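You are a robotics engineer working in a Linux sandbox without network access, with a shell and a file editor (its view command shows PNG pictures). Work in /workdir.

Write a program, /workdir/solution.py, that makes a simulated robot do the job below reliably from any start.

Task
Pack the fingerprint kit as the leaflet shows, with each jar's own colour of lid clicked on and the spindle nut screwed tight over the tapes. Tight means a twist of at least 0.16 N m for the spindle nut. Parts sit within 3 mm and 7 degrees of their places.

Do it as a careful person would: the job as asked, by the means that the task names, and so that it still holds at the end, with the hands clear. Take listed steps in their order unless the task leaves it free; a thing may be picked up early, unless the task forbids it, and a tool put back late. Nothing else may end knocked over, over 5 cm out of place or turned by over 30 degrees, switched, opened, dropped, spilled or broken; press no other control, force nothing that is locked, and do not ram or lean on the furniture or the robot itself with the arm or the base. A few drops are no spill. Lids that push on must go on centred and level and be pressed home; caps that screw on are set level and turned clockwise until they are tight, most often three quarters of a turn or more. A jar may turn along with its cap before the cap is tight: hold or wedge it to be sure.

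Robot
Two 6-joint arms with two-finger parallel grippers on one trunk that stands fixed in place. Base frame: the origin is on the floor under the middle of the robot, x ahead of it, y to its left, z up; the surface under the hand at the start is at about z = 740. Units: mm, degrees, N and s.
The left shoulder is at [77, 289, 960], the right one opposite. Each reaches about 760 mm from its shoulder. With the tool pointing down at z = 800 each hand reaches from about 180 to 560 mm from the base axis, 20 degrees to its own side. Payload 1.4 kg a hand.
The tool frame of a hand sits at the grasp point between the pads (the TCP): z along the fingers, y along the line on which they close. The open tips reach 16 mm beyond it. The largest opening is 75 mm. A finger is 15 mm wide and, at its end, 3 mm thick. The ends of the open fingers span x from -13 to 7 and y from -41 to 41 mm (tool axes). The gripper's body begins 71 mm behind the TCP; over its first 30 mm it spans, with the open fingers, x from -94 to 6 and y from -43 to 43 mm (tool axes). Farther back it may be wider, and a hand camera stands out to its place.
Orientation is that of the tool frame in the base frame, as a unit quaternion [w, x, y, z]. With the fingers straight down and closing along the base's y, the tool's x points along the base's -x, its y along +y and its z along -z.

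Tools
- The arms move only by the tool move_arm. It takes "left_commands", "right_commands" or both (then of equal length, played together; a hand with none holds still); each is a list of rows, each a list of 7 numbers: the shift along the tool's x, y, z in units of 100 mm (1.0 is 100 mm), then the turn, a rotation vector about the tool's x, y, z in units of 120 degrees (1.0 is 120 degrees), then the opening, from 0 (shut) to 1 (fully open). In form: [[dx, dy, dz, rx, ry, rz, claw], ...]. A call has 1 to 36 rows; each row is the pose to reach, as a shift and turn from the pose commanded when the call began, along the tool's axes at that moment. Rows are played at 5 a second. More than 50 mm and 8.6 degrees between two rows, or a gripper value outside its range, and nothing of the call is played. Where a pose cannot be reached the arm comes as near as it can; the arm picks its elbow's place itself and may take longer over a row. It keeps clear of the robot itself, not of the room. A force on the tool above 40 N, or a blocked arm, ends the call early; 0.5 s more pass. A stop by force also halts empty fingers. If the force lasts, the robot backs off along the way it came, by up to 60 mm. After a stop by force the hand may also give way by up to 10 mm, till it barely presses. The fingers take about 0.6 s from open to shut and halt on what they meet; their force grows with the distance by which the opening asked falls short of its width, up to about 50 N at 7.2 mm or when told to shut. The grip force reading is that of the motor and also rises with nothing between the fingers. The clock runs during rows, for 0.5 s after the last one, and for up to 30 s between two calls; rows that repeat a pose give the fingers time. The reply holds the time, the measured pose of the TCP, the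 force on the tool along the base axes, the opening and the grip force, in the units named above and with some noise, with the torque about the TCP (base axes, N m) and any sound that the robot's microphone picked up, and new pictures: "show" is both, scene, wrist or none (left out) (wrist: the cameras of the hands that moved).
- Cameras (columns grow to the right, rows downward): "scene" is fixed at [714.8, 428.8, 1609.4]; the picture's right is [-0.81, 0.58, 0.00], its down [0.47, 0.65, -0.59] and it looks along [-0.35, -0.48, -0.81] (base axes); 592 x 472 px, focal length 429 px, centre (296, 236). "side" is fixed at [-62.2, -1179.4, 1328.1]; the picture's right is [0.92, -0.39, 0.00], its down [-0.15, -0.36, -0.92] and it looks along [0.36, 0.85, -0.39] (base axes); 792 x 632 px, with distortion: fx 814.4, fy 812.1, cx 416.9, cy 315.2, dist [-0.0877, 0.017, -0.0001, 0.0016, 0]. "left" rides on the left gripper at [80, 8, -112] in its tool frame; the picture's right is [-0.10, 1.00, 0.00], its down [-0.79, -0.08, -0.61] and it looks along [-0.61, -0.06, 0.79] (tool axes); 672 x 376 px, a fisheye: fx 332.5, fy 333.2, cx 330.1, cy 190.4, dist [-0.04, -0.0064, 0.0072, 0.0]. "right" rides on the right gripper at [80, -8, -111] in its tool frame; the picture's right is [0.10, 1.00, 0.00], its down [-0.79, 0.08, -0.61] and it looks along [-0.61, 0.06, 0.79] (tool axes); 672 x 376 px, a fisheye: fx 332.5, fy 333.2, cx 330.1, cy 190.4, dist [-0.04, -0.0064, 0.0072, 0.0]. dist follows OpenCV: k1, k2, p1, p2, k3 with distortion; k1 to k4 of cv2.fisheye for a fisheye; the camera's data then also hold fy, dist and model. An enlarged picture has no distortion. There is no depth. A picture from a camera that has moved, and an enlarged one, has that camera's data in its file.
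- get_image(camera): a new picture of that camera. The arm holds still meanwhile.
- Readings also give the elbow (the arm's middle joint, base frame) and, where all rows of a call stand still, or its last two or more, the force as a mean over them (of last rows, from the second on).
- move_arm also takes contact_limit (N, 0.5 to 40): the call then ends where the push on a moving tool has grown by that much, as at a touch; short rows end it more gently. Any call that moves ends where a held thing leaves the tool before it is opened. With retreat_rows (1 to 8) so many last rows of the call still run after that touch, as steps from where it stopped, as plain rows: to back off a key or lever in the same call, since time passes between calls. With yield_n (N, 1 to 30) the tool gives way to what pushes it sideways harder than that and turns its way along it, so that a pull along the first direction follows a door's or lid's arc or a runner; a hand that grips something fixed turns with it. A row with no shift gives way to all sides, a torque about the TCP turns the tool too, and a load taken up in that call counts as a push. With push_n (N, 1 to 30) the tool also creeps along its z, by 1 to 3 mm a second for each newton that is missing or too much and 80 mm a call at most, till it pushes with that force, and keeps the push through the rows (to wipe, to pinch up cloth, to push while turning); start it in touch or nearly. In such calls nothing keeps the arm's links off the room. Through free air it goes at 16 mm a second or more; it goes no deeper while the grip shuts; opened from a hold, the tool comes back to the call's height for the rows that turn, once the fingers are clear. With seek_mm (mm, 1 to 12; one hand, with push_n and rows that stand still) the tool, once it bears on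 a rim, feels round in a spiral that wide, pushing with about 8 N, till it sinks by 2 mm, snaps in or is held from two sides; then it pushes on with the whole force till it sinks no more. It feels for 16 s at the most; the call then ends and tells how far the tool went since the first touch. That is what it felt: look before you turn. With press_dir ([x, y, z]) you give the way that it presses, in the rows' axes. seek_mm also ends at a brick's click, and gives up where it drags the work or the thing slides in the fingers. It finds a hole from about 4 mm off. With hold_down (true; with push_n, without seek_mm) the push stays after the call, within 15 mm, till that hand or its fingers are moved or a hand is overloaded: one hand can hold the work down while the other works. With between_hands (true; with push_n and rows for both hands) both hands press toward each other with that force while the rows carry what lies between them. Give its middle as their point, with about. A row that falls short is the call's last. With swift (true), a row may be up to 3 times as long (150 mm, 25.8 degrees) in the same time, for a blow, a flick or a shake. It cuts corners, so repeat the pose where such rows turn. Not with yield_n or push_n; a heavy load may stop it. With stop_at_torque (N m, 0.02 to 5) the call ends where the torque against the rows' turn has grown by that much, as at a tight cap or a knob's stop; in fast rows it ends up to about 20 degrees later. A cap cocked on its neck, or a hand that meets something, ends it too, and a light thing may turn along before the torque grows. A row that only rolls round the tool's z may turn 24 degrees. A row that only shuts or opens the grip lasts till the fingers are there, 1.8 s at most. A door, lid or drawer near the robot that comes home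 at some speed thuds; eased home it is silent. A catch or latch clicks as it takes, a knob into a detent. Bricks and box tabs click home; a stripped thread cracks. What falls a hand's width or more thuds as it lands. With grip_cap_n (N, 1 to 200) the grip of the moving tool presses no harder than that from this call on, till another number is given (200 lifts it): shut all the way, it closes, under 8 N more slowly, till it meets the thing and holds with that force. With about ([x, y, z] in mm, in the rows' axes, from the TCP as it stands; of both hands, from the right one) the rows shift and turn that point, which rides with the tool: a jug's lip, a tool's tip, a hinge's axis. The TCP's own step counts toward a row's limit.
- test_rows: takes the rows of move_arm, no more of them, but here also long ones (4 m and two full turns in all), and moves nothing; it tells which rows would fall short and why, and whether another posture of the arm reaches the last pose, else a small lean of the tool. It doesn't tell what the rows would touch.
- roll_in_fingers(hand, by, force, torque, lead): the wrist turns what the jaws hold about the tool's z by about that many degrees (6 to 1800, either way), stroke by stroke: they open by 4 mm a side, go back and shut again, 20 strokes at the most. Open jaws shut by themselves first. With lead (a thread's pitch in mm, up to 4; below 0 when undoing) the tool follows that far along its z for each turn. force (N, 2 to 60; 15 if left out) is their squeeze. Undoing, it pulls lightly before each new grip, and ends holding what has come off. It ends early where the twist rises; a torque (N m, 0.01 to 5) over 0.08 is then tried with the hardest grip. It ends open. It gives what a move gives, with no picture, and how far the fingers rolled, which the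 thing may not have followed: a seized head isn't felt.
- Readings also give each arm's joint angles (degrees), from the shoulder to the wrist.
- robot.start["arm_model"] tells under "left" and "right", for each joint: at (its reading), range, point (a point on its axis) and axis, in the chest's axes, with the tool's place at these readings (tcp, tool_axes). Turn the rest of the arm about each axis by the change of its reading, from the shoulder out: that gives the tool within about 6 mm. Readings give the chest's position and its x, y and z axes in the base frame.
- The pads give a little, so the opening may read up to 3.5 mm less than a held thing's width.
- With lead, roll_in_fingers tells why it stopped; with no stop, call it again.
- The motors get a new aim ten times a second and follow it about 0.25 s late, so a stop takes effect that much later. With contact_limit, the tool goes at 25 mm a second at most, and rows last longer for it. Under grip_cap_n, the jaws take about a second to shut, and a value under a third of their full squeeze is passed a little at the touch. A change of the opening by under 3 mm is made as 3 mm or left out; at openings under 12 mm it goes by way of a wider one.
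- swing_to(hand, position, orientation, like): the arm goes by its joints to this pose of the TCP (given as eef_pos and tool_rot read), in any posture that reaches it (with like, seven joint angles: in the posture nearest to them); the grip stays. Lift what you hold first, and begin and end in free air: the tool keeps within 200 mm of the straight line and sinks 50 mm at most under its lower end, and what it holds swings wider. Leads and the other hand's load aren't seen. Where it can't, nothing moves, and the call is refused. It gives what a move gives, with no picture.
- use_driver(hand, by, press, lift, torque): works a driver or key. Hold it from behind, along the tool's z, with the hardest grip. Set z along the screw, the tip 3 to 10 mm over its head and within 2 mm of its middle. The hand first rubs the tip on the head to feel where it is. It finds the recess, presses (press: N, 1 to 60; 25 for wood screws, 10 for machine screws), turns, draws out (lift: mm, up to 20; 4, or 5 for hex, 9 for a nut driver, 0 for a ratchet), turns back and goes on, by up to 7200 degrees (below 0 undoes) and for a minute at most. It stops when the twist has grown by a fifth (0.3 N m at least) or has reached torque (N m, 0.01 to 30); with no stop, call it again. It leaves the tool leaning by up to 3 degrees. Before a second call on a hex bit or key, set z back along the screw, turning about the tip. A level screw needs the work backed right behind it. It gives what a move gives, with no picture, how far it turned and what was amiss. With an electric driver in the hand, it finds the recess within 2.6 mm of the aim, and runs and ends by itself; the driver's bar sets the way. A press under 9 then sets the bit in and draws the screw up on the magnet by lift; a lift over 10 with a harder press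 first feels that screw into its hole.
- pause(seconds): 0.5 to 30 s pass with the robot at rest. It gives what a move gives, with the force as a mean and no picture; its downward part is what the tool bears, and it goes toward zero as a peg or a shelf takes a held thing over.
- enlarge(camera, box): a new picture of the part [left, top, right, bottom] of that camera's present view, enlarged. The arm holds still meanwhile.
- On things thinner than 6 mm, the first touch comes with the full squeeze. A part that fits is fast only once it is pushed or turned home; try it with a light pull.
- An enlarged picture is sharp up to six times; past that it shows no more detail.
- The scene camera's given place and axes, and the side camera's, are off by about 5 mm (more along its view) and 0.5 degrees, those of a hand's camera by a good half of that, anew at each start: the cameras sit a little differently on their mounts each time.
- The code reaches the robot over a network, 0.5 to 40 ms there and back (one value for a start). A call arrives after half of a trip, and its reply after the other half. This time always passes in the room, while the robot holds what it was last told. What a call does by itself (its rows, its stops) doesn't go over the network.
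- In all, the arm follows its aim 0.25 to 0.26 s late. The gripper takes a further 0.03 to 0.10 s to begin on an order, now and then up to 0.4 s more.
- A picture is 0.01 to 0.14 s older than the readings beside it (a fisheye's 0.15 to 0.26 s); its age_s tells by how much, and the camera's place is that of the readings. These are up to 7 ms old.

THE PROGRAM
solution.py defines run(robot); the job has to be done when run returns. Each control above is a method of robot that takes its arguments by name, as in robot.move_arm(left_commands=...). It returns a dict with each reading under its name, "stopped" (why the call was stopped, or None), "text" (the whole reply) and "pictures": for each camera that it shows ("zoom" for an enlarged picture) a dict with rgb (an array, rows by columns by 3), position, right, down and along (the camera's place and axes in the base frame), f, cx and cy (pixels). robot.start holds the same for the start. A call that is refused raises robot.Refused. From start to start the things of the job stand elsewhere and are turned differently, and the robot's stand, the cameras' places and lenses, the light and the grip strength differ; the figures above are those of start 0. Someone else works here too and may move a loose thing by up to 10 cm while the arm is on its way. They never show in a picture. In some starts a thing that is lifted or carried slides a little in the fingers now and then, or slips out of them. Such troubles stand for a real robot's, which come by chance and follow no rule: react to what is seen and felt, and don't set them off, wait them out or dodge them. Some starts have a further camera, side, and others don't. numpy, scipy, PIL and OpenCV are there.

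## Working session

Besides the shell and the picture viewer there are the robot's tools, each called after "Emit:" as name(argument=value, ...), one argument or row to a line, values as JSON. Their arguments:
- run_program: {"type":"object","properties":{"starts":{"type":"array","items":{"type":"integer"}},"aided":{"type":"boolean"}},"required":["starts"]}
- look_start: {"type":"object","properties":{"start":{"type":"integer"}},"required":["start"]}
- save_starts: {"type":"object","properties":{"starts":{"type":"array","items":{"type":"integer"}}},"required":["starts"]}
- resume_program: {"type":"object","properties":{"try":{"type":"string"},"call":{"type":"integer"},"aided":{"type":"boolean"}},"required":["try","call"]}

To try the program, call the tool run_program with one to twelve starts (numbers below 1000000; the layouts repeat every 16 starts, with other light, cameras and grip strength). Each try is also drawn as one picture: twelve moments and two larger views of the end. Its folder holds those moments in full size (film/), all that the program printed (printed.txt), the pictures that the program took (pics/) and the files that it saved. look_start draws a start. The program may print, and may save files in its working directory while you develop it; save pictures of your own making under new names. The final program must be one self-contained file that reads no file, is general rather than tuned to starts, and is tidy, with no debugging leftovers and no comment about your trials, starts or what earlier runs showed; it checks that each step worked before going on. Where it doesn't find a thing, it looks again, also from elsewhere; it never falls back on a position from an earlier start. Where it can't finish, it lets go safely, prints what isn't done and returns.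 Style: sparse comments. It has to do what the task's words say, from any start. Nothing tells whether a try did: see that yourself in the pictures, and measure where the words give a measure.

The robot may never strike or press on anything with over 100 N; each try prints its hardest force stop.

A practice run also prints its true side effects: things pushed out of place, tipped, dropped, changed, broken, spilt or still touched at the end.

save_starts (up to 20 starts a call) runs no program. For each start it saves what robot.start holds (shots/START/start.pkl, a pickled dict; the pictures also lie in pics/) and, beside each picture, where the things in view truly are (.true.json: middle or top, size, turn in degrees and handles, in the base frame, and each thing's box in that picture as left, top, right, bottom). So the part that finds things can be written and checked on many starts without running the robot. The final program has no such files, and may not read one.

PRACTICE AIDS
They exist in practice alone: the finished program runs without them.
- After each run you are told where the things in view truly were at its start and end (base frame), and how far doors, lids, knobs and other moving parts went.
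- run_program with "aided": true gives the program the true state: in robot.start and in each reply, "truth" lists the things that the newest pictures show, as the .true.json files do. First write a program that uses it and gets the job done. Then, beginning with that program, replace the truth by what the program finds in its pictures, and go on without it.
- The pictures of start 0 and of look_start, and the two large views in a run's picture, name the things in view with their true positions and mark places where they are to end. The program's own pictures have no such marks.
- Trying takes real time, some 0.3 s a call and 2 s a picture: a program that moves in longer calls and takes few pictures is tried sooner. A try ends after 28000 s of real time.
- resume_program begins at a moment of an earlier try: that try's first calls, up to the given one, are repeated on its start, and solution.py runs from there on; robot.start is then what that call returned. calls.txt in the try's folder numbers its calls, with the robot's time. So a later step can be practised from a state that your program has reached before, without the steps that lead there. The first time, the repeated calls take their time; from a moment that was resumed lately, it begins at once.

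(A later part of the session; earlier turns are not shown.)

```bash
cd /workdir; cat src/d_arm.py src/e_world.py
```

```text
from c2_detect import *
#MAIN


# ---------------------------------------------------------------- the arms

FRICTION = np.array([0.04, 0.3, 0.15, 0.55, 0.4, 0.45])
STIFFNESS = np.array([5.2, 6.1, 4.5, 0.38, 0.18, 0.16])
BACKLASH = np.array([0.137, 0.055, 0.015, 0.08, 0.04, 0.04])
SAG = np.array([0, 0.035, 0.045, 0.3, 0.6, 0])
WANDER = np.array([0.06, 0.08, 0.08, 0.12, 0.12, 0.12])
PARKED = np.array([-35, -35, 115, 70, 90, 0], float)
OPEN = 75.0
FINGER = np.array([  # spheres: x, z, radius
    (5, 14.5, 1.5), (-0.5, 14.5, 1.5), (-6, 10, 2), (5, 8, 2), (-12, 4, 2.3), (4.5, 1, 2.5), (-4, 2, 2.5), (-19, -3, 2.8),
    (4, -7, 3.2), (-8, -8, 3), (-25, -11, 3.5), (3.5, -15, 4), (-10, -17, 4), (-33, -21, 5), (2, -24, 5.5), (-15, -27, 6),
    (-42, -31, 7), (0, -35, 8), (-20, -38, 8.5), (-55, -42, 8), (-3, -48, 11), (-25, -52, 11), (-48, -52, 10), (-68, -49, 9),
    (-86, -51, 9)])
HAND = np.vstack([grid(range(-84, 0, 20), (-33, -11, 11, 33), [-70], [11]), grid([-44], [0], (-100, -130, -160), [30]),
                  grid(range(0, 70, 15), [0], [-120], [9]), (-85, 0, -95, 18), (85, 0, -115, 18)])
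LIMBS = {1: grid([0], [0], range(135, 270, 65), [42]), 2: np.c_[between((0, 0, 30), (245, 0, 60), 5), np.full(5, 36)],
         3: np.array([(0, 0, 0, 38), (50, 0, -74, 38), (78, 0, -74, 34)])}


def moved(T, spheres):
    points = apply(T, spheres[:, :3])
    return np.concatenate([points, np.broadcast_to(spheres[:, 3:], points.shape[:-1] + (1,))], -1)


def limb_spheres(side, q):
    frames = links(side, q)
    return np.concatenate([moved(frames[i], spheres) for i, spheres in LIMBS.items()], -2)


def hand_spheres(side, opening):
    x, z, radius = FINGER.T
    hand = HAND + np.outer(HAND[:, 0] >= 0, [0, 8 * side, 0, 0])
    return np.vstack([np.c_[x, sign * (opening / 2 + radius), z, radius] for sign in (1, -1)] + [hand])


class Arm:
    """Moves one arm, and learns how its true pose differs from what its motors read."""

    def __init__(self, robot, belief, name):
        self.robot, self.belief, self.name, self.side = robot, belief, name, SIDES[name]
        self.errors = belief.add(np.r_[1, 1, 1, 3.5, 3, 3, 0.02 + BACKLASH / 4, 0.03 + SAG / 4, np.tile([0.35, 0.35, 0.8, 0.4, 0.2, 0.2], 2)])
        self.wander = belief.add(WANDER)
        self.base = belief.add([10, 6, 6, 0.3, 0.9, 0.3])
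        self.mount = belief.add([3, 3, 3, 0.3, 0.3, 0.3])
        self.lens = np.array([80, 8 * self.side, -112.0])
        self.leads = np.array([-FRICTION, FRICTION])
        self.play, self.q, self.opening, self.load, self.heard = np.zeros(6), None, OPEN, None, ''
        self.read(robot.start)
        self.command, self.synced = forward(self.side, self.q), False

    def read(self, reply, path=()):
        get = lambda key: np.array(reply[f'{self.name}_{key}'])
        q = get('joint angles')[[0, 1, 3, 4, 5, 6]]
        T, turn = forward(self.side, q), Rotation.from_quat(np.roll(get('tool_rot'), -1))
        miss = np.r_[get('eef_pos') - T[:3, 3], (turn * Rotation.from_matrix(T[:3, :3].T)).as_rotvec(degrees=True)]
        rates = jacobian(self.side, q) * np.repeat([np.pi / 180, 1], 3)[:, None]
        q = q + np.linalg.solve(rates.T @ rates + np.eye(6), rates.T @ miss)
        if self.q is not None:
            steps = np.diff(np.vstack([self.q, *path, q]), axis=0)
            for step in steps:
                self.play = np.clip(self.play + step / 0.15, -1, 1)
            self.belief.fade(self.wander, np.exp(-abs(steps).sum(0) / 10 - abs(steps).sum() / 100), WANDER)
        self.q, self.width = q, float(get('gripper_width'))
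        self.force, self.torque = get('force'), get('ft_torque')
        self.heard += str(reply.get('heard') or '')
        self.clock = reply['clock']  #DBG

    def offsets(self, x, q):
        *frames, tool = links(self.side, q)
        reach = np.hypot(*np.moveaxis(np.array(frames + [tool])[..., :2, 3] - shoulder(self.side)[:2], -1, 0))
        hand = (reach[4] + reach[6]) / 2
        weight = np.stack([0 * hand, 11 * reach[2] + 9 * reach[3] + 13 * hand - 33 * reach[1],
                           9 * (reach[3] - reach[2]) + 13 * (hand - reach[2]), 12 * (hand - reach[3]),
                           700 * np.cos(np.radians(q[..., 4])), 0 * hand], -1) / 1000
        stretches = [np.maximum(onset - q[..., 2:3], 0) / 16 for onset in (68, 50)]
        features = np.stack(np.broadcast_arrays(1, self.play, weight, *stretches), -2)
        learnt = (features * x[..., self.errors].reshape(x.shape[:-1] + (5, 6))).sum(-2)
        return SAG * weight - BACKLASH * self.play + learnt + x[..., self.wander]

    def footing(self, x):
        return pose(shoulder(self.side)) @ from_twist(x[..., self.base]) @ pose(-shoulder(self.side))

    def locate(self, x, q=None):
        q = self.q if q is None else q
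        return self.footing(x) @ forward(self.side, q + self.offsets(x, q))

    def camera(self, x, picture):
        mount = pose(self.lens) @ from_twist(x[..., self.mount]) @ pose(-self.lens)
        return self.locate(x) @ mount @ inverse(forward(self.side, self.q)) @ picture.nominal

    @property
    def pose(self):
        return self.locate(self.belief.mean)

    def solids(self, whole=True):
        """What hides things from a camera; the hand's own sees only the fingers."""
        groups = [(self.pose, finger_shape(self.width).solids)]
        if whole:
            limbs = limb_spheres(self.side, backward(self.side, self.pose))
            spheres = np.vstack([limbs, moved(self.pose, hand_spheres(self.side, 0)[-10:])])
            groups.append((pose(), np.c_[spheres[:, [0, 1, 2, 3, 3, 3]], np.ones(len(spheres))]))
        return groups

    def solve(self, T):
        """The readings at which the tool truly has these poses."""
        x = self.belief.mean
        q = true = backward(self.side, inverse(self.footing(x)) @ T)
        for _ in range(3):
            q = true - self.offsets(x, q)
        return q

    def send(self, path, opening=None, hold=0, **options):
        """Plays one row for each set of joint angles; returns the last reply."""
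        self.opening = self.opening if opening is None else float(np.clip(opening, 0, OPEN))
        path = np.vstack([path] + [path[-1]] * hold)
        if not np.isfinite(path).all():
            raise Failure('a pose is out of reach')
        for part in np.array_split(path, (len(path) + 35) // 36):
            poses = forward(self.side, part)
            rows = np.c_[to_twist(inverse(self.command) @ poses) / np.repeat([100, 120], 3), np.full(len(part), self.opening / OPEN)]
            reply = self.robot.move_arm(**{f'{self.name}_commands': rows.tolist()}, **options)
            extra = {k: v for k, v in reply.items() if v and not k.startswith(('left', 'right', 'chest', 'clock', 'pictures', 'text'))}; lines = [l for l in reply['text'].split('\n') if not l.startswith(('left', 'right', 'chest', 'clock'))]  #DBG
            if extra or lines: log('    REPLY', extra, lines)  #DBG
            if reply['stopped']:
                self.read(reply)
                line = np.vstack([between(a, b, 20) for a, b in zip([self.aim, *part], part)])
                poses = forward(self.side, line)
                self.command = poses[norm(poses[:, :3, 3] - reply[f'{self.name}_eef_pos'], axis=1).argmin()]
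                self.synced = False
                break
            self.read(reply, part[:-hold - 3])
            self.command = poses[-1]
        return reply

    @property
    def aim(self):
        return backward(self.side, self.command)

    def sync(self):
        """Makes the commanded pose known again after a stop; only for use in free air."""
        if not self.synced:
            self.command = forward(self.side, self.q)
            quaternion = np.roll(Rotation.from_matrix(self.command[:3, :3]).as_quat(), 1)
            self.read(self.robot.swing_to(hand=self.name, position=self.command[:3, 3].tolist(), orientation=quaternion.tolist()))
            self.synced = True

    def follow(self, *legs, speed=1.0, **options):
        """Runs through legs of joint angles, easing in and out, and leading each joint by its friction at the end."""
        rows = self.aim[None]
        for leg in legs:
            path = np.vstack([rows[-1], leg])
            if not np.isfinite(path).all():
                raise Failure('a pose is out of reach')
            path = np.vstack([np.linspace(a, b, 8, endpoint=False) for a, b in zip(path, path[1:])] + [path[-1]])
            poses = forward(self.side, path)
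            steps = to_twist(inverse(poses[:-1]) @ poses[1:])
            clock = np.r_[0, np.cumsum(np.maximum(norm(steps[:, :3], axis=1) / 44, norm(steps[:, 3:], axis=1) / 7.2) / speed + 1e-6)]
            moments = easing(int(clock[-1]) + 3) * clock[-1]
            rows = np.vstack([rows, np.array([np.interp(moments, clock, joint) for joint in path.T]).T])
        rows[-1] += self.lead(rows[-1] - rows[-3])
        return self.send(rows[1:], **options)

    def slide(self, T, point=np.zeros(3), step=12, hold=2, **options):
        """A straight move that brings a point of the tool to its place; wrist joints that are nearly right stay put."""
        start, goal = self.pose, self.solve(T)
        still = abs(goal - self.q) < [0, 0, 0, 0, 0.6, 0.6]
        near = self.locate(self.belief.mean, np.where(still, self.q, goal))
        way = to_twist(inverse(start) @ pose(locus(T, point) - locus(near, point)) @ near)
        count = int(max(norm(way[:3]), 5 * norm(way[3:])) / step) + 3 if np.isfinite(way).all() else 1
        path = self.solve(start @ from_twist(np.outer(easing(count), way)))
        self.goal = np.where(still, self.q, path[-1])
        return self.send(path + np.where(still, self.aim - path[-1], self.lead(path[-1] - self.q)), hold=hold, **options)

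    def lead(self, change):
        share = np.clip(change / 0.06, -1, 1)
        return self.leads.mean(0) + share * (self.leads[1] - self.leads[0]) / 2

    def lower(self, T, point=np.zeros(3), tolerance=np.inf):
        """Comes down to a pose in free air, anew if it lands too far aside, and learns how far the joints trail."""
        for attempt in range(4):
            if attempt:
                self.slide(raised(T, 8), point, hold=0)
            start = self.q
            if self.slide(T, point)['stopped']:
                raise Failure('the arm was stopped on its way down')
            for j in np.flatnonzero(abs(self.goal - start) > 0.4):
                self.leads[int(self.goal[j] > start[j]), j] += 0.2 * np.clip(self.goal[j] - self.q[j], -0.3, 0.3)
            miss = locus(self.pose, point) - locus(T, point)
            log('    lower', miss, 'dq', self.goal - start, 'err', self.goal - self.q)  #DBG
            if norm(miss[:2]) < tolerance and abs(miss[2]) < 2 * tolerance:
                break

    def bear(self, force=np.zeros(3), torque=np.zeros(3), point=np.zeros(3), rows=1, **options):
        """Aims each joint beyond its reading by as much as gives this force and torque at a point of the tool."""
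        rates = jacobian(self.side, backward(self.side, self.pose))
        effort = rates.T @ np.r_[force / 1000, torque + np.cross(self.pose[:3, :3] @ point, force) / 1000]
        return self.send(np.linspace(self.aim, self.q + effort / STIFFNESS, rows + 1)[1:], **options)

    def grip(self, opening, force=200):
        self.send(self.aim[None], opening, hold=2, grip_cap_n=force)
from d_arm import *
#MAIN


# ---------------------------------------------------------------- the kit

Grip = namedtuple('Grip', 'width tips heading')  # height of the fingertips over the foot; heading None: any
Kind = namedtuple('Kind', 'shape patch foot entry squeeze grips')  # foot: its height at the start; entry: the way into its seat
DEPTH = 22
JARS = Kind(JAR, ((20.5, 20.5), 0, 44), 0, DEPTH, 25, [Grip(42, 25, None)])
LIDS = Kind(LID, ((22.4, 22.4), 0, 15), 0, 10, 50, [Grip(44.8, 2.5, None)])
CARDS = Kind(CARD, ((8, 28), 14, 66, False), 8, DEPTH, 14, [Grip(16, 42, 90), Grip(56, 44, 0)])
TAPES = Kind(TAPE, ((27, 27), 0, 24), 0, 50, 14, [Grip(54, 5, None)])
NUTS = Kind(NUT, ((18, 18), 0, 18), 0, 14, 20, [Grip(36, 4, None)])
TORCHES = Kind(TORCH, ((12.5, 12.5), 0, 84), 0, DEPTH, 20, [Grip(28.8, 64, None)])
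LOUPES = Kind(LOUPE, ((19, 19), 0, 40), 0, DEPTH, 20, [Grip(35, 29, None)])
BRUSHES = Kind(BRUSH, ((6, 6), 20, 82), 6, DEPTH, 10, [Grip(24, 112, None)])
WANDS = Kind(WAND, ((8, 8), 82, 102), 6, DEPTH, 20, [Grip(15.8, 80, None)])
KIT = [  # in the leaflet's order: name, kind, colour, place of the foot on the caddy, what it rests on
    ('black jar', JARS, BLACK, (-125, -40, -DEPTH), None),
    ('white jar', JARS, WHITE, (-60, -40, -DEPTH), None),
    ('red jar', JARS, RED, (5, -40, -DEPTH), None),
    ('black lid', LIDS, BLACK, (-125, -40, 36 - DEPTH), 'black jar'),
    ('white lid', LIDS, WHITE, (-60, -40, 36 - DEPTH), 'white jar'),
    ('red lid', LIDS, RED, (5, -40, 36 - DEPTH), 'red jar'),
    ('white cards', CARDS, WHITE, (66, -40, -DEPTH), None),
    ('black cards', CARDS, BLACK, (104, -40, -DEPTH), None),
    ('ink box', CARDS, BLUE, (142, -40, -DEPTH), None),
    ('lower tape', TAPES, YELLOW, (125, 40, 0), None),
    ('upper tape', TAPES._replace(entry=26), YELLOW, (125, 40, 24), 'lower tape'),
    ('spindle nut', NUTS, BLACK, (125, 40, 48), 'upper tape'),
    ('torch', TORCHES, PURPLE, (-5, 42, -DEPTH), None),
    ('loupe', LOUPES, BRASS, (53, 42, -DEPTH), None),
    ('outer brush', BRUSHES, ORANGE, (-140, 42, -DEPTH), None),
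    ('inner brush', BRUSHES, ORANGE, (-98, 42, -DEPTH), None),
    ('wand', WANDS, BLACK, (-56, 42, -DEPTH), None)]


class Thing:
    def __init__(self, belief, name, shape, patch=None):
        self.belief, self.name, self.shape, self.patch = belief, name, shape, patch
        self.block = belief.add(np.ones(6))
        self.base = self.pivot = self.parent = None

    def put(self, T, sigma, parent=None):
        """The uncertainty is in the parent's axes, about the thing's foot or, in a hand, about the TCP."""
        local = T if parent is None else inverse(parent.pose) @ T
        self.pivot = pose() if isinstance(parent, Arm) else pose(local[:3, 3])
        self.base, self.parent = inverse(self.pivot) @ local, parent
        self.belief.fade(self.block, 0, sigma)

    def local(self, x):
        return self.pivot @ from_twist(x[..., self.block]) @ self.base

    def locate(self, x):
        return self.local(x) if self.parent is None else self.parent.locate(x) @ self.local(x)

    @property
    def pose(self):
        return self.locate(self.belief.mean)

    @property
    def known(self):
        return self.base is not None


class Part(Thing):
    def __init__(self, belief, name, kind, colour, seat, support):
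        super().__init__(belief, name, kind.shape, Patch(colour, *kind.patch))
        self.kind, self.seat, self.support = kind, pose(seat), support
        self.is_round, self.done = kind.grips[0].heading is None, False

    def stand(self, T, spread):
        lean = 1.0 if self.kind.foot else 0.05
        self.put(T, [spread, spread, 0.1 + lean / 3, lean, lean, 0.01 if self.is_round else spread])


class FixedCamera:
    def __init__(self, belief, name, picture):
        self.name, self.picture = name, picture
        self.block = belief.add([7, 7, 7, 0.5, 0.5, 0.5])

    def camera(self, x, picture):
        place = picture.nominal[:3, 3]
        return pose(place) @ from_twist(x[..., self.block]) @ pose(-place) @ picture.nominal


class World:
    """What is known of the things on the table, kept up to date from the cameras."""

    def __init__(self, robot):
        self.robot, self.belief = robot, Belief()
        self.arms = [Arm(robot, self.belief, name) for name in SIDES]
        pictures = robot.start['pictures']
        self.cameras = [FixedCamera(self.belief, name, Picture(pictures[name])) for name in ('scene', 'side') if name in pictures]
        self.caddy = Thing(self.belief, 'caddy', CADDY, Patch(GREEN, (170, 80), TABLE - DECK, 0, False))
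        self.leaflet = Thing(self.belief, 'leaflet', LEAFLET, Patch(GREEN, (1, 73), 11, 80, False))
        self.racks = [Thing(self.belief, 'brush rack', BRUSH_RACK), Thing(self.belief, 'card rack', CARD_RACK)]
        self.parts = {row[0]: Part(self.belief, *row) for row in KIT}

    def things(self, *left_out):
        things = [self.caddy, *self.parts.values(), *self.racks, self.leaflet]
        return [thing for thing in things if thing.known and thing not in left_out]

    def robot_solids(self, source):
        return [(pose(), FURNITURE.solids[1:])] + [group for arm in self.arms for group in arm.solids(whole=arm is not source)]

    def view(self, source, picture):
        return View(picture, source.camera(self.belief.mean, picture), Solids(self.robot_solids(source)))

    def fit(self, source, picture, thing, blinds):
        relative = lambda x: inverse(source.camera(x, picture)) @ thing.locate(x)
        to_camera = inverse(source.camera(self.belief.mean, picture))
        groups = blinds + [(other.pose, other.shape.cores) for other in self.things(thing)]
        fit = Fit(picture, thing.shape, *self.belief.predict(relative), Solids([(to_camera @ T, rows) for T, rows in groups]))
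        share, count = (0.55, 60) if thing is self.caddy else (0.36, 20)
        fit.good = fit.share > share + 0.03 * fit.surprise and fit.count >= count and fit.surprise < 9
        log('     ', source.name, thing.name, 'ok' if fit.good else 'NO', 'share', fit.share, 'n', fit.count, 'shown', fit.shown, 'sur', fit.surprise, to_twist(inverse(fit.guess) @ fit.pose)) if fit.count else 0  #DBG
        return fit, relative

    def observe(self, source, picture, things, doubts={}):
        """Fits each thing to the picture and learns from it; one in doubt may have shifted, if it then fits better."""
        blinds, fits = self.robot_solids(source), {}
        for thing in things:
            fit, relative = self.fit(source, picture, thing, blinds)
            for block, sigma in doubts.get(thing, ()):
                if fit.share < 0.8 or fit.surprise > 4:
                    cov = self.belief.cov.copy()
                    self.belief.loosen(block, sigma)
                    other, _ = self.fit(source, picture, thing, blinds)
                    if other.good and other.share - 0.04 * other.surprise > fit.share - 0.04 * fit.surprise + 0.05:
                        fit = other
                    else:
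                        self.belief.cov = cov
            if fit.good:
                self.belief.update(relative, fit.pose, fit.information, fit.pull)
            fits[thing] = fit
            if fit.good and isinstance(source, Arm): pickle.dump(dict(arm=source.name, q=source.q, play=source.play, load=source.load and source.load.name, thing=thing.name, held=thing.parent is source, pose=fit.pose, info=fit.information, pull=fit.pull, nominal=picture.nominal, t=float(source.clock), share=fit.share, count=fit.count, shot=getattr(self, 'shots', 0) + 1), open('fits.pkl', 'ab'))  #DBG
            self.draw(picture, fit)  #DBG
        self.save(source, picture)  #DBG
        return fits

    def draw(self, picture, fit):  #DBG
        if not hasattr(picture, 'drawn'): picture.drawn = cv2.resize((255 * (picture.rgb[:, :, ::-1] / 255) ** 0.7).astype(np.uint8), None, fx=1.5, fy=1.5, interpolation=cv2.INTER_CUBIC)  #DBG
        if fit.count:  #DBG
            for (u, v), hit in zip(picture.project(apply(fit.pose, fit.rows[:, 0])) * 1.5 + 0.25, fit.hits): cv2.circle(picture.drawn, (int(u * 4), int(v * 4)), 3, ((0, 255, 0) if fit.good else (255, 255, 0)) if hit else (0, 0, 255), -1, cv2.LINE_AA, 2)  #DBG
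    def dump(self, *args):  #DBG
        robots = [self.robot] + [a.robot for a in self.arms]; self.robot = self.arms[0].robot = self.arms[1].robot = None  #DBG
        def state(o): return {k: v for k, v in vars(o).items() if isinstance(v, (np.ndarray, float, bool, int, type(None)))}  #DBG
        things = [self.caddy, *self.parts.values(), *self.racks, self.leaflet]  #DBG
        name = lambda o: o and o.name  #DBG
        pickle.dump(dict(args=args, belief=state(self.belief), world=state(self), arms=[(state(a), name(a.load)) for a in self.arms], things=[(state(t), name(t.parent)) for t in things]), open('d%03d.pkl' % self.shots, 'wb'))  #DBG
        self.robot, self.arms[0].robot, self.arms[1].robot = robots  #DBG
    def restore(self, file):  #DBG
        d = pickle.load(open(file, 'rb')); things = [self.caddy, *self.parts.values(), *self.racks, self.leaflet]; by = {o.name: o for o in things + self.arms}  #DBG
        vars(self.belief).update(d['belief']); vars(self).update({k: v for k, v in d['world'].items() if k != 'robot'})  #DBG
        for a, (st, load) in zip(self.arms, d['arms']): st.pop('robot', 0); vars(a).update(st); a.load = by.get(load)  #DBG
        for t, (st, parent) in zip(things, d['things']): vars(t).update(st); t.parent = by.get(parent)  #DBG
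        return d['args']  #DBG
    def save(self, source, picture):  #DBG
        self.shots = getattr(self, 'shots', 0) + 1  #DBG
        log('   shot', self.shots, 't', max(float(a.clock) for a in self.arms))  #DBG
        if hasattr(picture, 'drawn'): cv2.imwrite('s%03d.jpg' % self.shots, picture.drawn, [cv2.IMWRITE_JPEG_QUALITY, 85])  #DBG

    def near(self, point, radius):
        things = sorted(self.things(self.caddy, self.leaflet), key=lambda thing: norm(thing.pose[:2, 3] - point[:2]))
        return [self.caddy] * self.caddy.known + [thing for thing in things if norm(thing.pose[:2, 3] - point[:2]) < radius]

    def snap(self, source):
        return Picture(self.robot.get_image(camera=source.name)['pictures'][source.name])

    def zoom(self, source, point, size):
        """An enlarged picture, so many mm wide, around a point; None if the camera doesn't show it."""
        place = source.camera(self.belief.mean, source.picture)
        local = apply(inverse(place), point[None])
        centre = source.picture.project(local)[0]
        if local[0, 2] < 20 or not source.picture.holds(centre):
            return None
        half = np.minimum(max(size * source.picture.focal[0] / norm(local), source.picture.size[0] / 6), source.picture.size) / 2
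        centre = np.clip(centre, half, source.picture.size - half)
        box = [int(value) for value in (*(centre - half), *(centre + half))]
        return Picture(self.robot.enlarge(camera=source.name, box=box)['pictures']['zoom'])

    def look(self, arm, part, doubts):
        """What the hand's camera shows near the tool."""
        arm.picture = self.snap(arm)
        doubts = {part: [(part.block, sigma) for sigma in doubts], self.caddy: [(arm.wander, 4 * WANDER)]}
        return self.observe(arm, arm.picture, self.near(arm.pose[:3, 3], 130), doubts)

    def shows(self, arm, part):
        """Whether the hand's last picture has the part's colour at its place."""
        score = part.patch.match([self.view(arm, arm.picture)], part.pose[None])[0]
        log('  colour', score)  #DBG
        return score > 0.12

    def watch(self, point, size):
        """What the fixed cameras show near a point."""
        shots = [(camera, self.zoom(camera, point, size)) for camera in self.cameras]
        return [(camera, picture, self.observe(camera, picture, self.near(point, size * 0.6))) for camera, picture in shots if picture]

    def check_mount(self, arm, picture):
        relative = lambda x: inverse(arm.camera(x, picture)) @ arm.locate(x)
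        fit = Fit(picture, finger_shape(arm.width), *self.belief.predict(relative), Solids([]))
        if fit.share > 0.6: pickle.dump(dict(arm=arm.name, q=arm.q, play=arm.play, thing='fingers', pose=fit.pose, info=fit.information, pull=fit.pull, nominal=picture.nominal, t=float(arm.clock)), open('fits.pkl', 'ab'))  #DBG
        if fit.share > 0.6:
            self.belief.update(relative, fit.pose, 0.3 * fit.information, 0.3 * fit.pull)
```

```bash
cd /workdir; cat src/f_survey.py src/g_plan.py; cat exp.py exp_nut.py
```

```text
from e_world import *
#MAIN


# ---------------------------------------------------------------- the survey

LOOKOUTS = [((250, 330, 965), 0, 0), ((290, 130, 965), -20, 0), ((330, 30, 940), -45, 30), ((370, 90, 935), -110, -15),
            ((430, 170, 945), 60, 0), ((480, 320, 945), 0, 8), ((420, 450, 945), -75, 0), ((280, 480, 965), 10, 0)]
WHOLE = (WORK_LOW, WORK_HIGH)


def around(point, radius):
    return np.maximum(point[:2] - radius, WORK_LOW), np.minimum(point[:2] + radius, WORK_HIGH)


class Surveyor(World):
    def park(self, arm):
        arm.sync()
        if abs(arm.q - PARKED).max() > 5:
            arm.follow([PARKED], hold=1)

    def tour(self, arm):
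        for position, heading, pitch in LOOKOUTS:
            q = arm.solve(tool_pose(np.multiply(position, [1, arm.side, 1]), heading * arm.side, pitch))
            if np.isfinite(q).all():
                arm.follow([np.clip(q, JOINT_LOW, JOINT_HIGH)], hold=2, opening=OPEN)
                yield self.snap(arm)
        self.park(arm)

    def fixed_shots(self):
        shots = [(camera, self.snap(camera)) for camera in self.cameras]
        shots += [(camera, self.zoom(camera, np.array([450, 280 * side, 760]), 700)) for camera in self.cameras for side in (1, -1)]
        return [(camera, picture) for camera, picture in shots if picture]

    def find_caddy(self, shots):
        views = [self.view(*shot) for shot in shots]
        guesses = self.caddy.patch.search(views, pose(DECK * Z), range(0, 180, 12), *WHOLE, Solids([]))
        best, sigma = (0, None), [14, 14, 0.2, 0.01, 0.01, 5]
        for T in [T @ spin(Z, flip) for _, T in guesses for flip in (0, 180)]:
            for source, picture in shots:
                self.caddy.put(T, sigma)
                fit, relative = self.fit(source, picture, self.caddy, self.robot_solids(source))
                if fit.good and fit.count * fit.share ** 2 > best[0]:
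                    best = fit.count * fit.share ** 2, T, source, picture
        self.caddy.base = None
        if best[0] > 120:
            self.caddy.put(best[1], sigma)
            self.observe(*best[2:], [self.caddy])
        return self.caddy.known

    def survey(self):
        """Looks the table over with all cameras, which also calibrates them, and finds what isn't known yet."""
        for arm in self.arms:
            self.park(arm)
        shots = self.fixed_shots()
        if not (self.caddy.known and any(self.observe(*shot, [self.caddy])[self.caddy].good for shot in shots) or self.find_caddy(shots)):
            for arm in self.arms:
                any(self.find_caddy([(arm, picture)]) for picture in self.tour(arm) if not self.caddy.known)
                self.park(arm)
        if not self.caddy.known:
            raise Failure('the caddy is not to be seen')
        views = []
        for source, picture in shots:
            self.observe(source, picture, [self.caddy])
            views.append(self.view(source, picture))
        for arm in self.arms:
            for picture in self.tour(arm):
                self.check_mount(arm, picture)
                self.observe(arm, picture, self.things(self.leaflet))
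                views.append(self.view(arm, picture))
        self.find_all(views, shots)
        for source, picture in shots:
            self.observe(source, picture, self.things())

    def taken(self, *left_out):
        groups = [(thing.pose, thing.shape.solids) for thing in self.things(*self.racks, *left_out)]
        if self.leaflet.known:
            groups.append((self.leaflet.pose, Shape().solid((150, 101, 100), (165, 225, 200)).solids))
        return Solids(groups)

    def find_all(self, views, shots):
        if not self.leaflet.known:
            rest = pose((TABLE + 3) * Z) @ spin(Y, 30)
            score, T = self.leaflet.patch.search(views, rest, range(-30, 31, 10), (500, -400), (900, 250), self.taken())[0]
            log('leaflet', score, T[:3, 3], yaw_of(T))  #DBG
            self.leaflet.put(T, [6, 6, 1, 0.3, 1, 5])
            for source, picture in shots:
                self.observe(source, picture, [self.leaflet])
            log('leaflet', self.leaflet.pose[:3, 3], yaw_of(self.leaflet.pose))  #DBG
        for view in views:
            view.cover(Solids([(self.leaflet.pose, LEAFLET.solids[:1] + [0, 0, 0, 3, 8, 5, 0])]))
        spots = grid(range(220, 700, 30), range(-450, 451, 30), [TABLE])
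        names, weights = np.moveaxis([view.colours(spots[:, None] + 45 * circle(8)) for view in views], 1, 0)
        self.tabletop = spots[((weights * (names <= GLARE)).sum(0) > 0.5 * weights.sum(0)).all(1)]
        for part in self.parts.values():
            if part.known and not part.done and part.patch.match(views, part.pose[None])[0] < 0.15:
                log('lost', part.name, part.patch.match(views, part.pose[None]))  #DBG
                part.base = None
        missing = [part for part in self.parts.values() if not part.known]
        self.find(views, [part for part in missing if part.kind is not WANDS and (part.kind is not CARDS or part.patch.colour == BLUE)])
        for rack, kinds in zip(self.racks, ((BRUSHES, WANDS), (CARDS,))):
            members = [part for part in self.parts.values() if part.kind in kinds and not part.done]
            feet = [part.pose[:3, 3] for part in members if part.known]
            self.find(views, [part for part in members if not part.known], around(np.mean(feet, 0), 130) if feet else WHOLE)
            feet = np.array([part.pose[:2, 3] for part in members if part.known])
            if not rack.known and len(feet) == 3:
                along = np.linalg.svd(feet - feet.mean(0))[2][0]
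                rack.put(pose([*feet.mean(0), TABLE]) @ spin(Z, np.degrees(np.arctan2(*along[::-1]))), [3, 3, 0.1, 0.05, 0.05, 3])

    def find(self, views, parts, region=WHOLE, least=0.22):
        """Gives the best matches to their parts first, so that things of one colour aren't mixed up."""
        taken = self.taken(*parts)
        found = {part: part.patch.search(views, pose((TABLE + part.kind.foot) * Z), [0] if part.is_round else range(0, 180, 20), *region, taken)
                 for part in parts}
        ranking = sorted(((score, part, T) for part in parts for score, T in found[part]), key=lambda item: -item[0])
        placed = {}
        for score, part, T in ranking:
            if score > least and part not in placed and all(norm(T[:2, 3] - other[:2, 3]) > 30 for other in placed.values()):
                placed[part] = T
                part.stand(T, 3)
                log('found', part.name, score, T[:2, 3], yaw_of(T))  #DBG
        return placed
from f_survey import *
#MAIN


# ---------------------------------------------------------------- planning

PITCHES = np.arange(-30, 61, 5.0)
PAD = np.array([1.0, 0, 6])
SPARE = 12
Plan = namedtuple('Plan', 'cost arm grip grasp site')


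def grasps(grip):
    """Tool poses in a part's frame, by pitch and heading."""
    headings = np.arange(0, 360, 12.0) if grip.heading is None else grip.heading + np.array([0.0, 180])
    turns = tool_pose(np.zeros(3), headings, PITCHES[:, None]) @ pose(-PAD)
    tips = moved(turns, np.insert(FINGER[:2], 1, 0, axis=1))
    return raised(turns, grip.tips - (tips[..., 2] - tips[..., 3]).min(-1))


def hover_height(part, grip):
    return part.shape.spheres[:, 2].max() - grip.tips + 30


def heading_of(T):
    return np.degrees(np.arctan2(-T[0, 1], T[1, 1]))


def arc(side, start, end):
    """Tool poses that swing about the shoulder and keep what is held upright."""
    ends, leans = [], []
    for T in (start, end):
        x, y, _ = T[:3, 3] - shoulder(side)
        swing = np.degrees(np.arctan2(y, x))
        ends.append([swing, np.hypot(x, y), T[2, 3], swing + wrap(heading_of(T) - swing)])
        leans.append(spin(Z, -heading_of(T)) @ pose(turn=T[:3, :3]))
    share = np.linspace(0, 1, 16)
    swing, radius, height, heading = np.linspace(*ends, len(share)).T
    position = shoulder(side) * [1, 1, 0] + np.c_[radius * np.cos(np.radians(swing)), radius * np.sin(np.radians(swing)), height]
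    return pose(position) @ spin(Z, heading) @ leans[0] @ from_twist(np.outer(share, to_twist(inverse(leans[0]) @ leans[1])))


class Planner(Surveyor):
    def obstacles(self, arm, *left_out):
        other = next(other for other in self.arms if other is not arm)
        hand = moved(forward(other.side, PARKED), hand_spheres(other.side, OPEN))
        low, high = hand[:, :3].min(0) - 20, hand[:, :3].max(0) + 20
        groups = [(pose(), FURNITURE.solids), (pose(), Shape().solid((low + high) / 2, (high - low) / 2).solids)]
        return groups + [(thing.pose, thing.shape.solids) for thing in self.things(*left_out)]

    def gaps(self, arm, poses, spheres, obstacles):
        """How far the spheres that ride on the tool, and those of the limbs, are from the obstacles."""
        spheres = np.concatenate([moved(poses, spheres), limb_spheres(arm.side, backward(arm.side, poses))], -2)
        return obstacles.distance(spheres[..., :3], 80) - spheres[..., 3], norm(spheres[..., :3] - poses[..., None, :3, 3], axis=-1)

    def rate(self, arm, poses, opening, lift, groups):
        """The cost of lowering the hand to each of these poses; infinite where it can't be done."""
        flat = poses.reshape(-1, 4, 4)
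        q, above, cost = arm.solve(flat), arm.solve(raised(flat, lift)), np.full(len(flat), np.inf)
        usable = (slack(q) > 2) & (slack(above) > 0)
        q, elbow, stack = q[usable], np.minimum(q, above)[usable, 2], raised(flat[usable][:, None], np.linspace(0, lift, 4))
        if usable.any():
            gaps, far = self.gaps(arm, stack, hand_spheres(arm.side, opening), Solids(groups))
            room = (gaps / (1.5 + 0.04 * far)).min(1)
            strain = (np.maximum(64 - elbow, 0) / 12) ** 2 + (np.maximum(10 - slack(q), 0) / 4) ** 2 + ((q[:, 4] - 90) / 25) ** 2
            strain += (q[:, 5] / 120) ** 2 + (lean_of(flat[usable] @ DOWN) / 30) ** 2
            cost[usable] = np.where(room.min(1) > 0.4, strain + 3 * np.maximum(2.5 - room.min(1), 0) ** 2 + np.maximum(2.5 - room, 0).mean(1) * 10, np.inf)
        return cost.reshape(poses.shape[:-2])

    def rate_grasps(self, part, T, lift):
        """For each arm and grip, the costs of taking or leaving the part at this pose, by pitch and heading."""
        costs = {}
        for arm in self.arms:
            for grip in part.kind.grips:
                palm = moved(grasps(grip), HAND)
                fits = (Solids([(pose(), part.shape.solids)]).distance(palm[..., :3]) - palm[..., 3]).min(-1) > 3
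                cost = self.rate(arm, T @ grasps(grip), grip.width + SPARE, max(lift, hover_height(part, grip)), self.obstacles(arm, part))
                costs[arm, grip] = np.where(fits, cost, np.inf)
        return costs

    def plan(self, part):
        """The best way to take a part to its seat, or else to a free site from which it can be taken there."""
        def join(first, second, extra=0, site=None):
            totals = {key: first[key] + second[key].min(1, keepdims=True) + extra for key in first}
            arm, grip = key = min(totals, key=lambda key: totals[key].min())
            return Plan(totals[key].min(), arm, grip, grasps(grip).reshape(-1, 4, 4)[totals[key].argmin()], site)

        source = self.rate_grasps(part, part.pose, 0)
        seat = self.rate_grasps(part, self.caddy.pose @ part.seat, part.kind.entry + 25)
        best = join(source, seat)
        log('direct', best.cost)  #DBG
        if best.cost > 20 and part.kind not in (BRUSHES, WANDS):
            for site in self.free_sites(part):
                relay = self.rate_grasps(part, site, 0)
                best = min(best, join(source, relay, join(relay, seat).cost + 8, site), key=lambda plan: plan.cost)
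        if not np.isfinite(best.cost):
            raise Failure('no grip reaches it')
        log('plan', part.name, best.cost, best.arm.name, best.grip, 'pitch', np.degrees(np.arcsin(-best.grasp[2, 0])), 'heading', heading_of(part.pose @ best.grasp), 'site', None if best.site is None else best.site[:2, 3], 'q', best.arm.solve(part.pose @ best.grasp))  #DBG
        return best

    def free_sites(self, part):
        solids = Solids([(pose(), FURNITURE.solids[1:])] + [(thing.pose, thing.shape.solids) for thing in self.things(part)])
        room = solids.distance(self.tabletop + 20 * Z, 100)
        reach = np.max([norm(self.tabletop[:, :2] - shoulder(side)[:2], axis=1) for side in (1, -1)], 0)
        merit, sites = np.where(room > 50, room - np.maximum(reach, 450) / 3, -np.inf), []
        while len(sites) < 8 and np.isfinite(merit).any():
            sites.append(self.tabletop[merit.argmax()])
            merit[norm(self.tabletop - sites[-1], axis=1) < 70] = -np.inf
        return pose(np.reshape(sites, (-1, 3)))

    def travel(self, arm, goal, opening=None):
        """Takes the tool up, across and down to a pose, clear of everything."""
        arm.sync()
        start, load = arm.pose, arm.load
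        spheres = hand_spheres(arm.side, max(arm.width, opening or 0))
        if load:
            spheres = np.vstack([spheres, moved(load.local(self.belief.mean), load.shape.spheres)])
        obstacles, best = Solids(self.obstacles(arm, load)), (-np.inf, None)
        lowest = min(start[2, 3], goal[2, 3])
        for height, radius in grid(np.arange(lowest, 1120, 25), (800, 540, 440, 360)):
            tops = []
            for T in (start, goal):
                out = (T[:3, 3] - shoulder(arm.side)) * [1, 1, 0]
                tops.append(pose(max(height - T[2, 3], 0) * Z - unit(out) * max(norm(out) - radius, 0)) @ T)
            legs = [arc(arm.side, a, b) for a, b in zip([start, *tops], [*tops, goal])]
            paths = [arm.solve(leg[1:]) for leg in legs]
            if slack(np.vstack(paths)).min() > min(0, slack(arm.q)) - 1:
                gaps = self.gaps(arm, np.array(legs), spheres, obstacles)[0].min(-1)
                wanted = np.minimum(20, np.array([gaps[0, 0], gaps[2, -1]]) - 2)
                shortfall = min(gaps[0].min() - wanted[0], gaps[1].min() - 20, gaps[2].min() - wanted[1])
                if shortfall > best[0]:
                    best = shortfall, [path for path, leg in zip(paths, legs) if norm(leg[0] - leg[-1]) > 0.01]
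                if shortfall >= 0:
                    break
        log('  travel', arm.name, goal[:3, 3], 'via', height, radius, 'short', best[0])  #DBG
        if best[0] < -2: self.dump(arm.name, goal, opening)  #DBG
        if best[0] < -12:
            raise Failure('the way there is blocked')
        if arm.follow(*best[1], opening=opening, hold=2, speed=0.8 if load else 1)['stopped']:
            raise Failure('the arm was stopped on its way')

    def park(self, arm):
        arm.sync()
        if self.leaflet.known and arm.pose[2, 3] < 925:
            self.travel(arm, arm.locate(self.belief.mean, PARKED))
        super().park(arm)
from h_job import *
#MAIN
def run(robot):
    w=Packer(robot);w.survey()
    for part in w.parts.values():
        if part.name=='spindle nut': continue
        log('=====',part.name,time.process_time());w.dump()
        try: w.pack(part)
        except RuntimeError as e: return
    for a in w.arms: w.park(a)
from h_job import *
#MAIN
class P2(Packer):
    def screw(self, arm, part): self.dump(arm.name);raise RuntimeError('at nut')
def run(robot):
    w=P2(robot);w.survey()
    for name in ('lower tape','upper tape'):
        part=w.parts[name];log('=====',part.name);w.dump();w.pack(part)
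    part=w.parts['spindle nut'];log('=====',part.name);w.dump()
    plan=w.plan(part);w.take(part,plan);w.dump(plan.arm.name,plan.grasp)
```

```bash
cd /workdir; cat src/h_job.py
```

```text
from g_plan import *
#MAIN


# ---------------------------------------------------------------- the job

SLIP = np.array([1.5, 0.2, 1.5, 0.4, 2.5, 0.4])
SEATED = [0.7, 0.7, 1.5, 1.0, 1.0, 1.0]


def centred(T, part):
    """A part's pose in the tool's frame, once the fingers have squared it up between them."""
    up = unit(T[:3, 2] * [1, 0, 1])
    side = unit(T[:3, 1] - up * (up @ T[:3, 1])) if part.is_round else max(Y, -Y, np.cross(up, Y), np.cross(Y, up), key=lambda v: v @ T[:3, 1])
    return pose(T[:3, 3] * [1, 0, 1], np.c_[np.cross(side, up), side, up])


class Packer(Planner):
    def take(self, part, plan):
        arm, grip = plan.arm, plan.grip
        target = lambda height: raised(part.pose @ plan.grasp, height)
        for other in self.arms:
            if other is not arm:
                self.park(other)
        lift = hover_height(part, grip)
        self.travel(arm, target(lift), min(OPEN, grip.width + SPARE))
        for height, tolerance in ((lift - 20, np.inf), (0, 1.5)):
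            if not (self.look(arm, part, [[5, 5, 0, 0, 0, 0 if part.is_round else 5]])[part].good and self.shows(arm, part)):
                part.base = None
                raise Failure('it is not where it was seen')
            arm.lower(target(height), PAD, tolerance)
        arm.grip(0, part.kind.squeeze)
        log('  gripped', arm.width, 'off', to_twist(inverse(target(0)) @ arm.pose))  #DBG
        if abs(arm.width - grip.width) > 5:
            raise Failure('the fingers closed on something else')
        self.origin = part.pose
        part.put(arm.pose @ centred(inverse(arm.pose) @ part.pose, part), [1, 0.4, 0.7, 0.7, 0.7, 0.7], arm)
        arm.load = part
        arm.slide(raised(arm.pose, 30))
        self.check_load(arm)
        log('  in hand', to_twist(plan.grasp @ part.local(self.belief.mean)), arm.width)  #DBG

    def check_load(self, arm):
        """Measures how the part sits in the fingers."""
        part = arm.load
        self.belief.loosen(part.block, 0.12 * SLIP)
        fits = self.look(arm, part, [SLIP, 3 * SLIP])
        if not fits[part].good:
            raise Failure('it is not to be seen in the hand')
        return fits

    def holding(self, arm, T):
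        """The tool pose that puts the held part at this pose."""
        return T @ inverse(arm.load.local(self.belief.mean))

    def bring(self, arm, seat, entry):
        """Carries the held part to over its seat; returns the tool's pose by the part's height over the seat."""
        part = arm.load
        turns = spin(Z, np.arange(0, 360, 6.0 if part.is_round else 180))
        for spare in (1, 4, 8):
            costs = self.rate(arm, self.holding(arm, raised(seat() @ turns, spare)), arm.width + SPARE, entry + 25, self.obstacles(arm, part))
            if np.isfinite(costs.min()):
                break
        else:
            raise Failure('its place is out of reach')
        turn = turns[costs.argmin()]
        target = lambda height: self.holding(arm, raised(seat() @ turn, height))
        log('  bring', spare, costs.min(), heading_of(target(0)), arm.solve(target(0)))  #DBG
        self.travel(arm, target(entry + 26 + 12 * (part.kind.shape is TAPE)))
        return target

    def foot(self, arm):
        return arm.load.local(self.belief.mean)[:3, 3]

    def offset(self, part):
        return (inverse(self.caddy.pose @ part.seat) @ part.pose)[:3, 3]

    def release(self, arm, plan, parent):
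        part = arm.load
        resting = part.pose
        arm.grip(arm.width + SPARE)
        arm.load = None
        part.put(resting, SEATED, parent)
        arm.slide(raised(arm.pose, hover_height(part, plan.grip)))
        return self.look(arm, part, [[2, 2, 8, 3, 3, 0]])[part]

    def set_down(self, plan, site):
        arm, part = plan.arm, plan.arm.load
        target = self.bring(arm, lambda: site, 0)
        for height in (10, -1):
            self.check_load(arm)
            arm.slide(target(height), self.foot(arm), step=6)
        self.release(arm, plan, None)
        part.stand(pose([*part.pose[:2, 3], TABLE]) @ spin(Z, yaw_of(part.pose)), 1.5)

    def enter(self, arm, target, entry):
        """Lowers the held part into the mouth of its seat."""
        part = arm.load
        for aside in [0 * X, 0 * X, *1.6 * circle(5)]:
            for height, tolerance in ((entry + 13, np.inf), (entry + 3, 1.5)):
                if not self.check_load(arm)[self.caddy].good:
                    raise Failure('the caddy is not where it was seen')
                spread = np.sqrt(np.diag(self.belief.predict(lambda x: inverse(self.caddy.locate(x)) @ part.locate(x))[1]))
                log('  align', self.offset(part), lean_of(part.pose), '+-', spread)  #DBG
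                if norm(spread[:2]) > 0.5:
                    self.watch(part.pose[:3, 3] + 25 * Z, 220)
                    log('  watched', self.offset(part))  #DBG
                arm.lower(pose(aside) @ target(height), self.foot(arm), tolerance)
            arm.slide(pose(aside) @ target(entry - 8), self.foot(arm), step=3)
            log('  entered', self.offset(part), entry - 8, 'force', arm.force)  #DBG
            if self.offset(part)[2] < entry - 5.5 or part.kind in (LIDS, NUTS):
                return
            arm.slide(target(entry + 24))
        raise Failure('it does not go in')

    def press(self, arm, part):
        rest = arm.aim
        for force in (12, 24, 33):
            reply = arm.bear(-force * Z, point=self.foot(arm), rows=3, hold=2)
            log('  press', force, self.offset(part), lean_of(part.pose), arm.force, arm.torque)  #DBG
        arm.send(np.linspace(arm.aim, rest, 4)[1:], hold=2)
        log('  eased', self.offset(part), lean_of(part.pose), arm.force, arm.torque)  #DBG
        self.check_load(arm)
        log('  pressed', self.offset(part), lean_of(part.pose))  #DBG

    def insert(self, plan):
        arm, part = plan.arm, plan.arm.load
        target = self.bring(arm, lambda: self.caddy.pose @ part.seat, part.kind.entry)
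        self.enter(arm, target, part.kind.entry)
        if part.kind is LIDS:
            self.press(arm, part)
        elif part.kind is NUTS:
            self.screw(arm, part)
        else:
            arm.slide(target(-2), self.foot(arm), step=5)
            log('  down', self.offset(part), 'force', arm.force)  #DBG
        fit = self.release(arm, plan, self.caddy)
        log('  seated', fit.good, self.offset(part), lean_of(part.pose), 'caddy', self.caddy.pose[:3, 3])  #DBG
        part.done = True

    def recover(self):
        for arm in self.arms:
            if arm.load:
                raise RuntimeError('holding')
            if arm.pose[2, 3] < 900:
                arm.sync()
                arm.grip(max(arm.opening, arm.width + SPARE))
                arm.slide(raised(arm.pose, 30))
        self.survey()

    def pack(self, part):
        for _ in range(4):
            try:
                if not part.known:
                    raise Failure('it is not to be seen')
                plan = self.plan(part)
                self.take(part, plan)
                if plan.site is None:
                    return self.insert(plan)
                self.set_down(plan, plan.site)
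            except Failure as failure:
                log('FAILURE', part.name, failure)  #DBG
                print(f'{part.name}: {failure}')
                self.recover()
```

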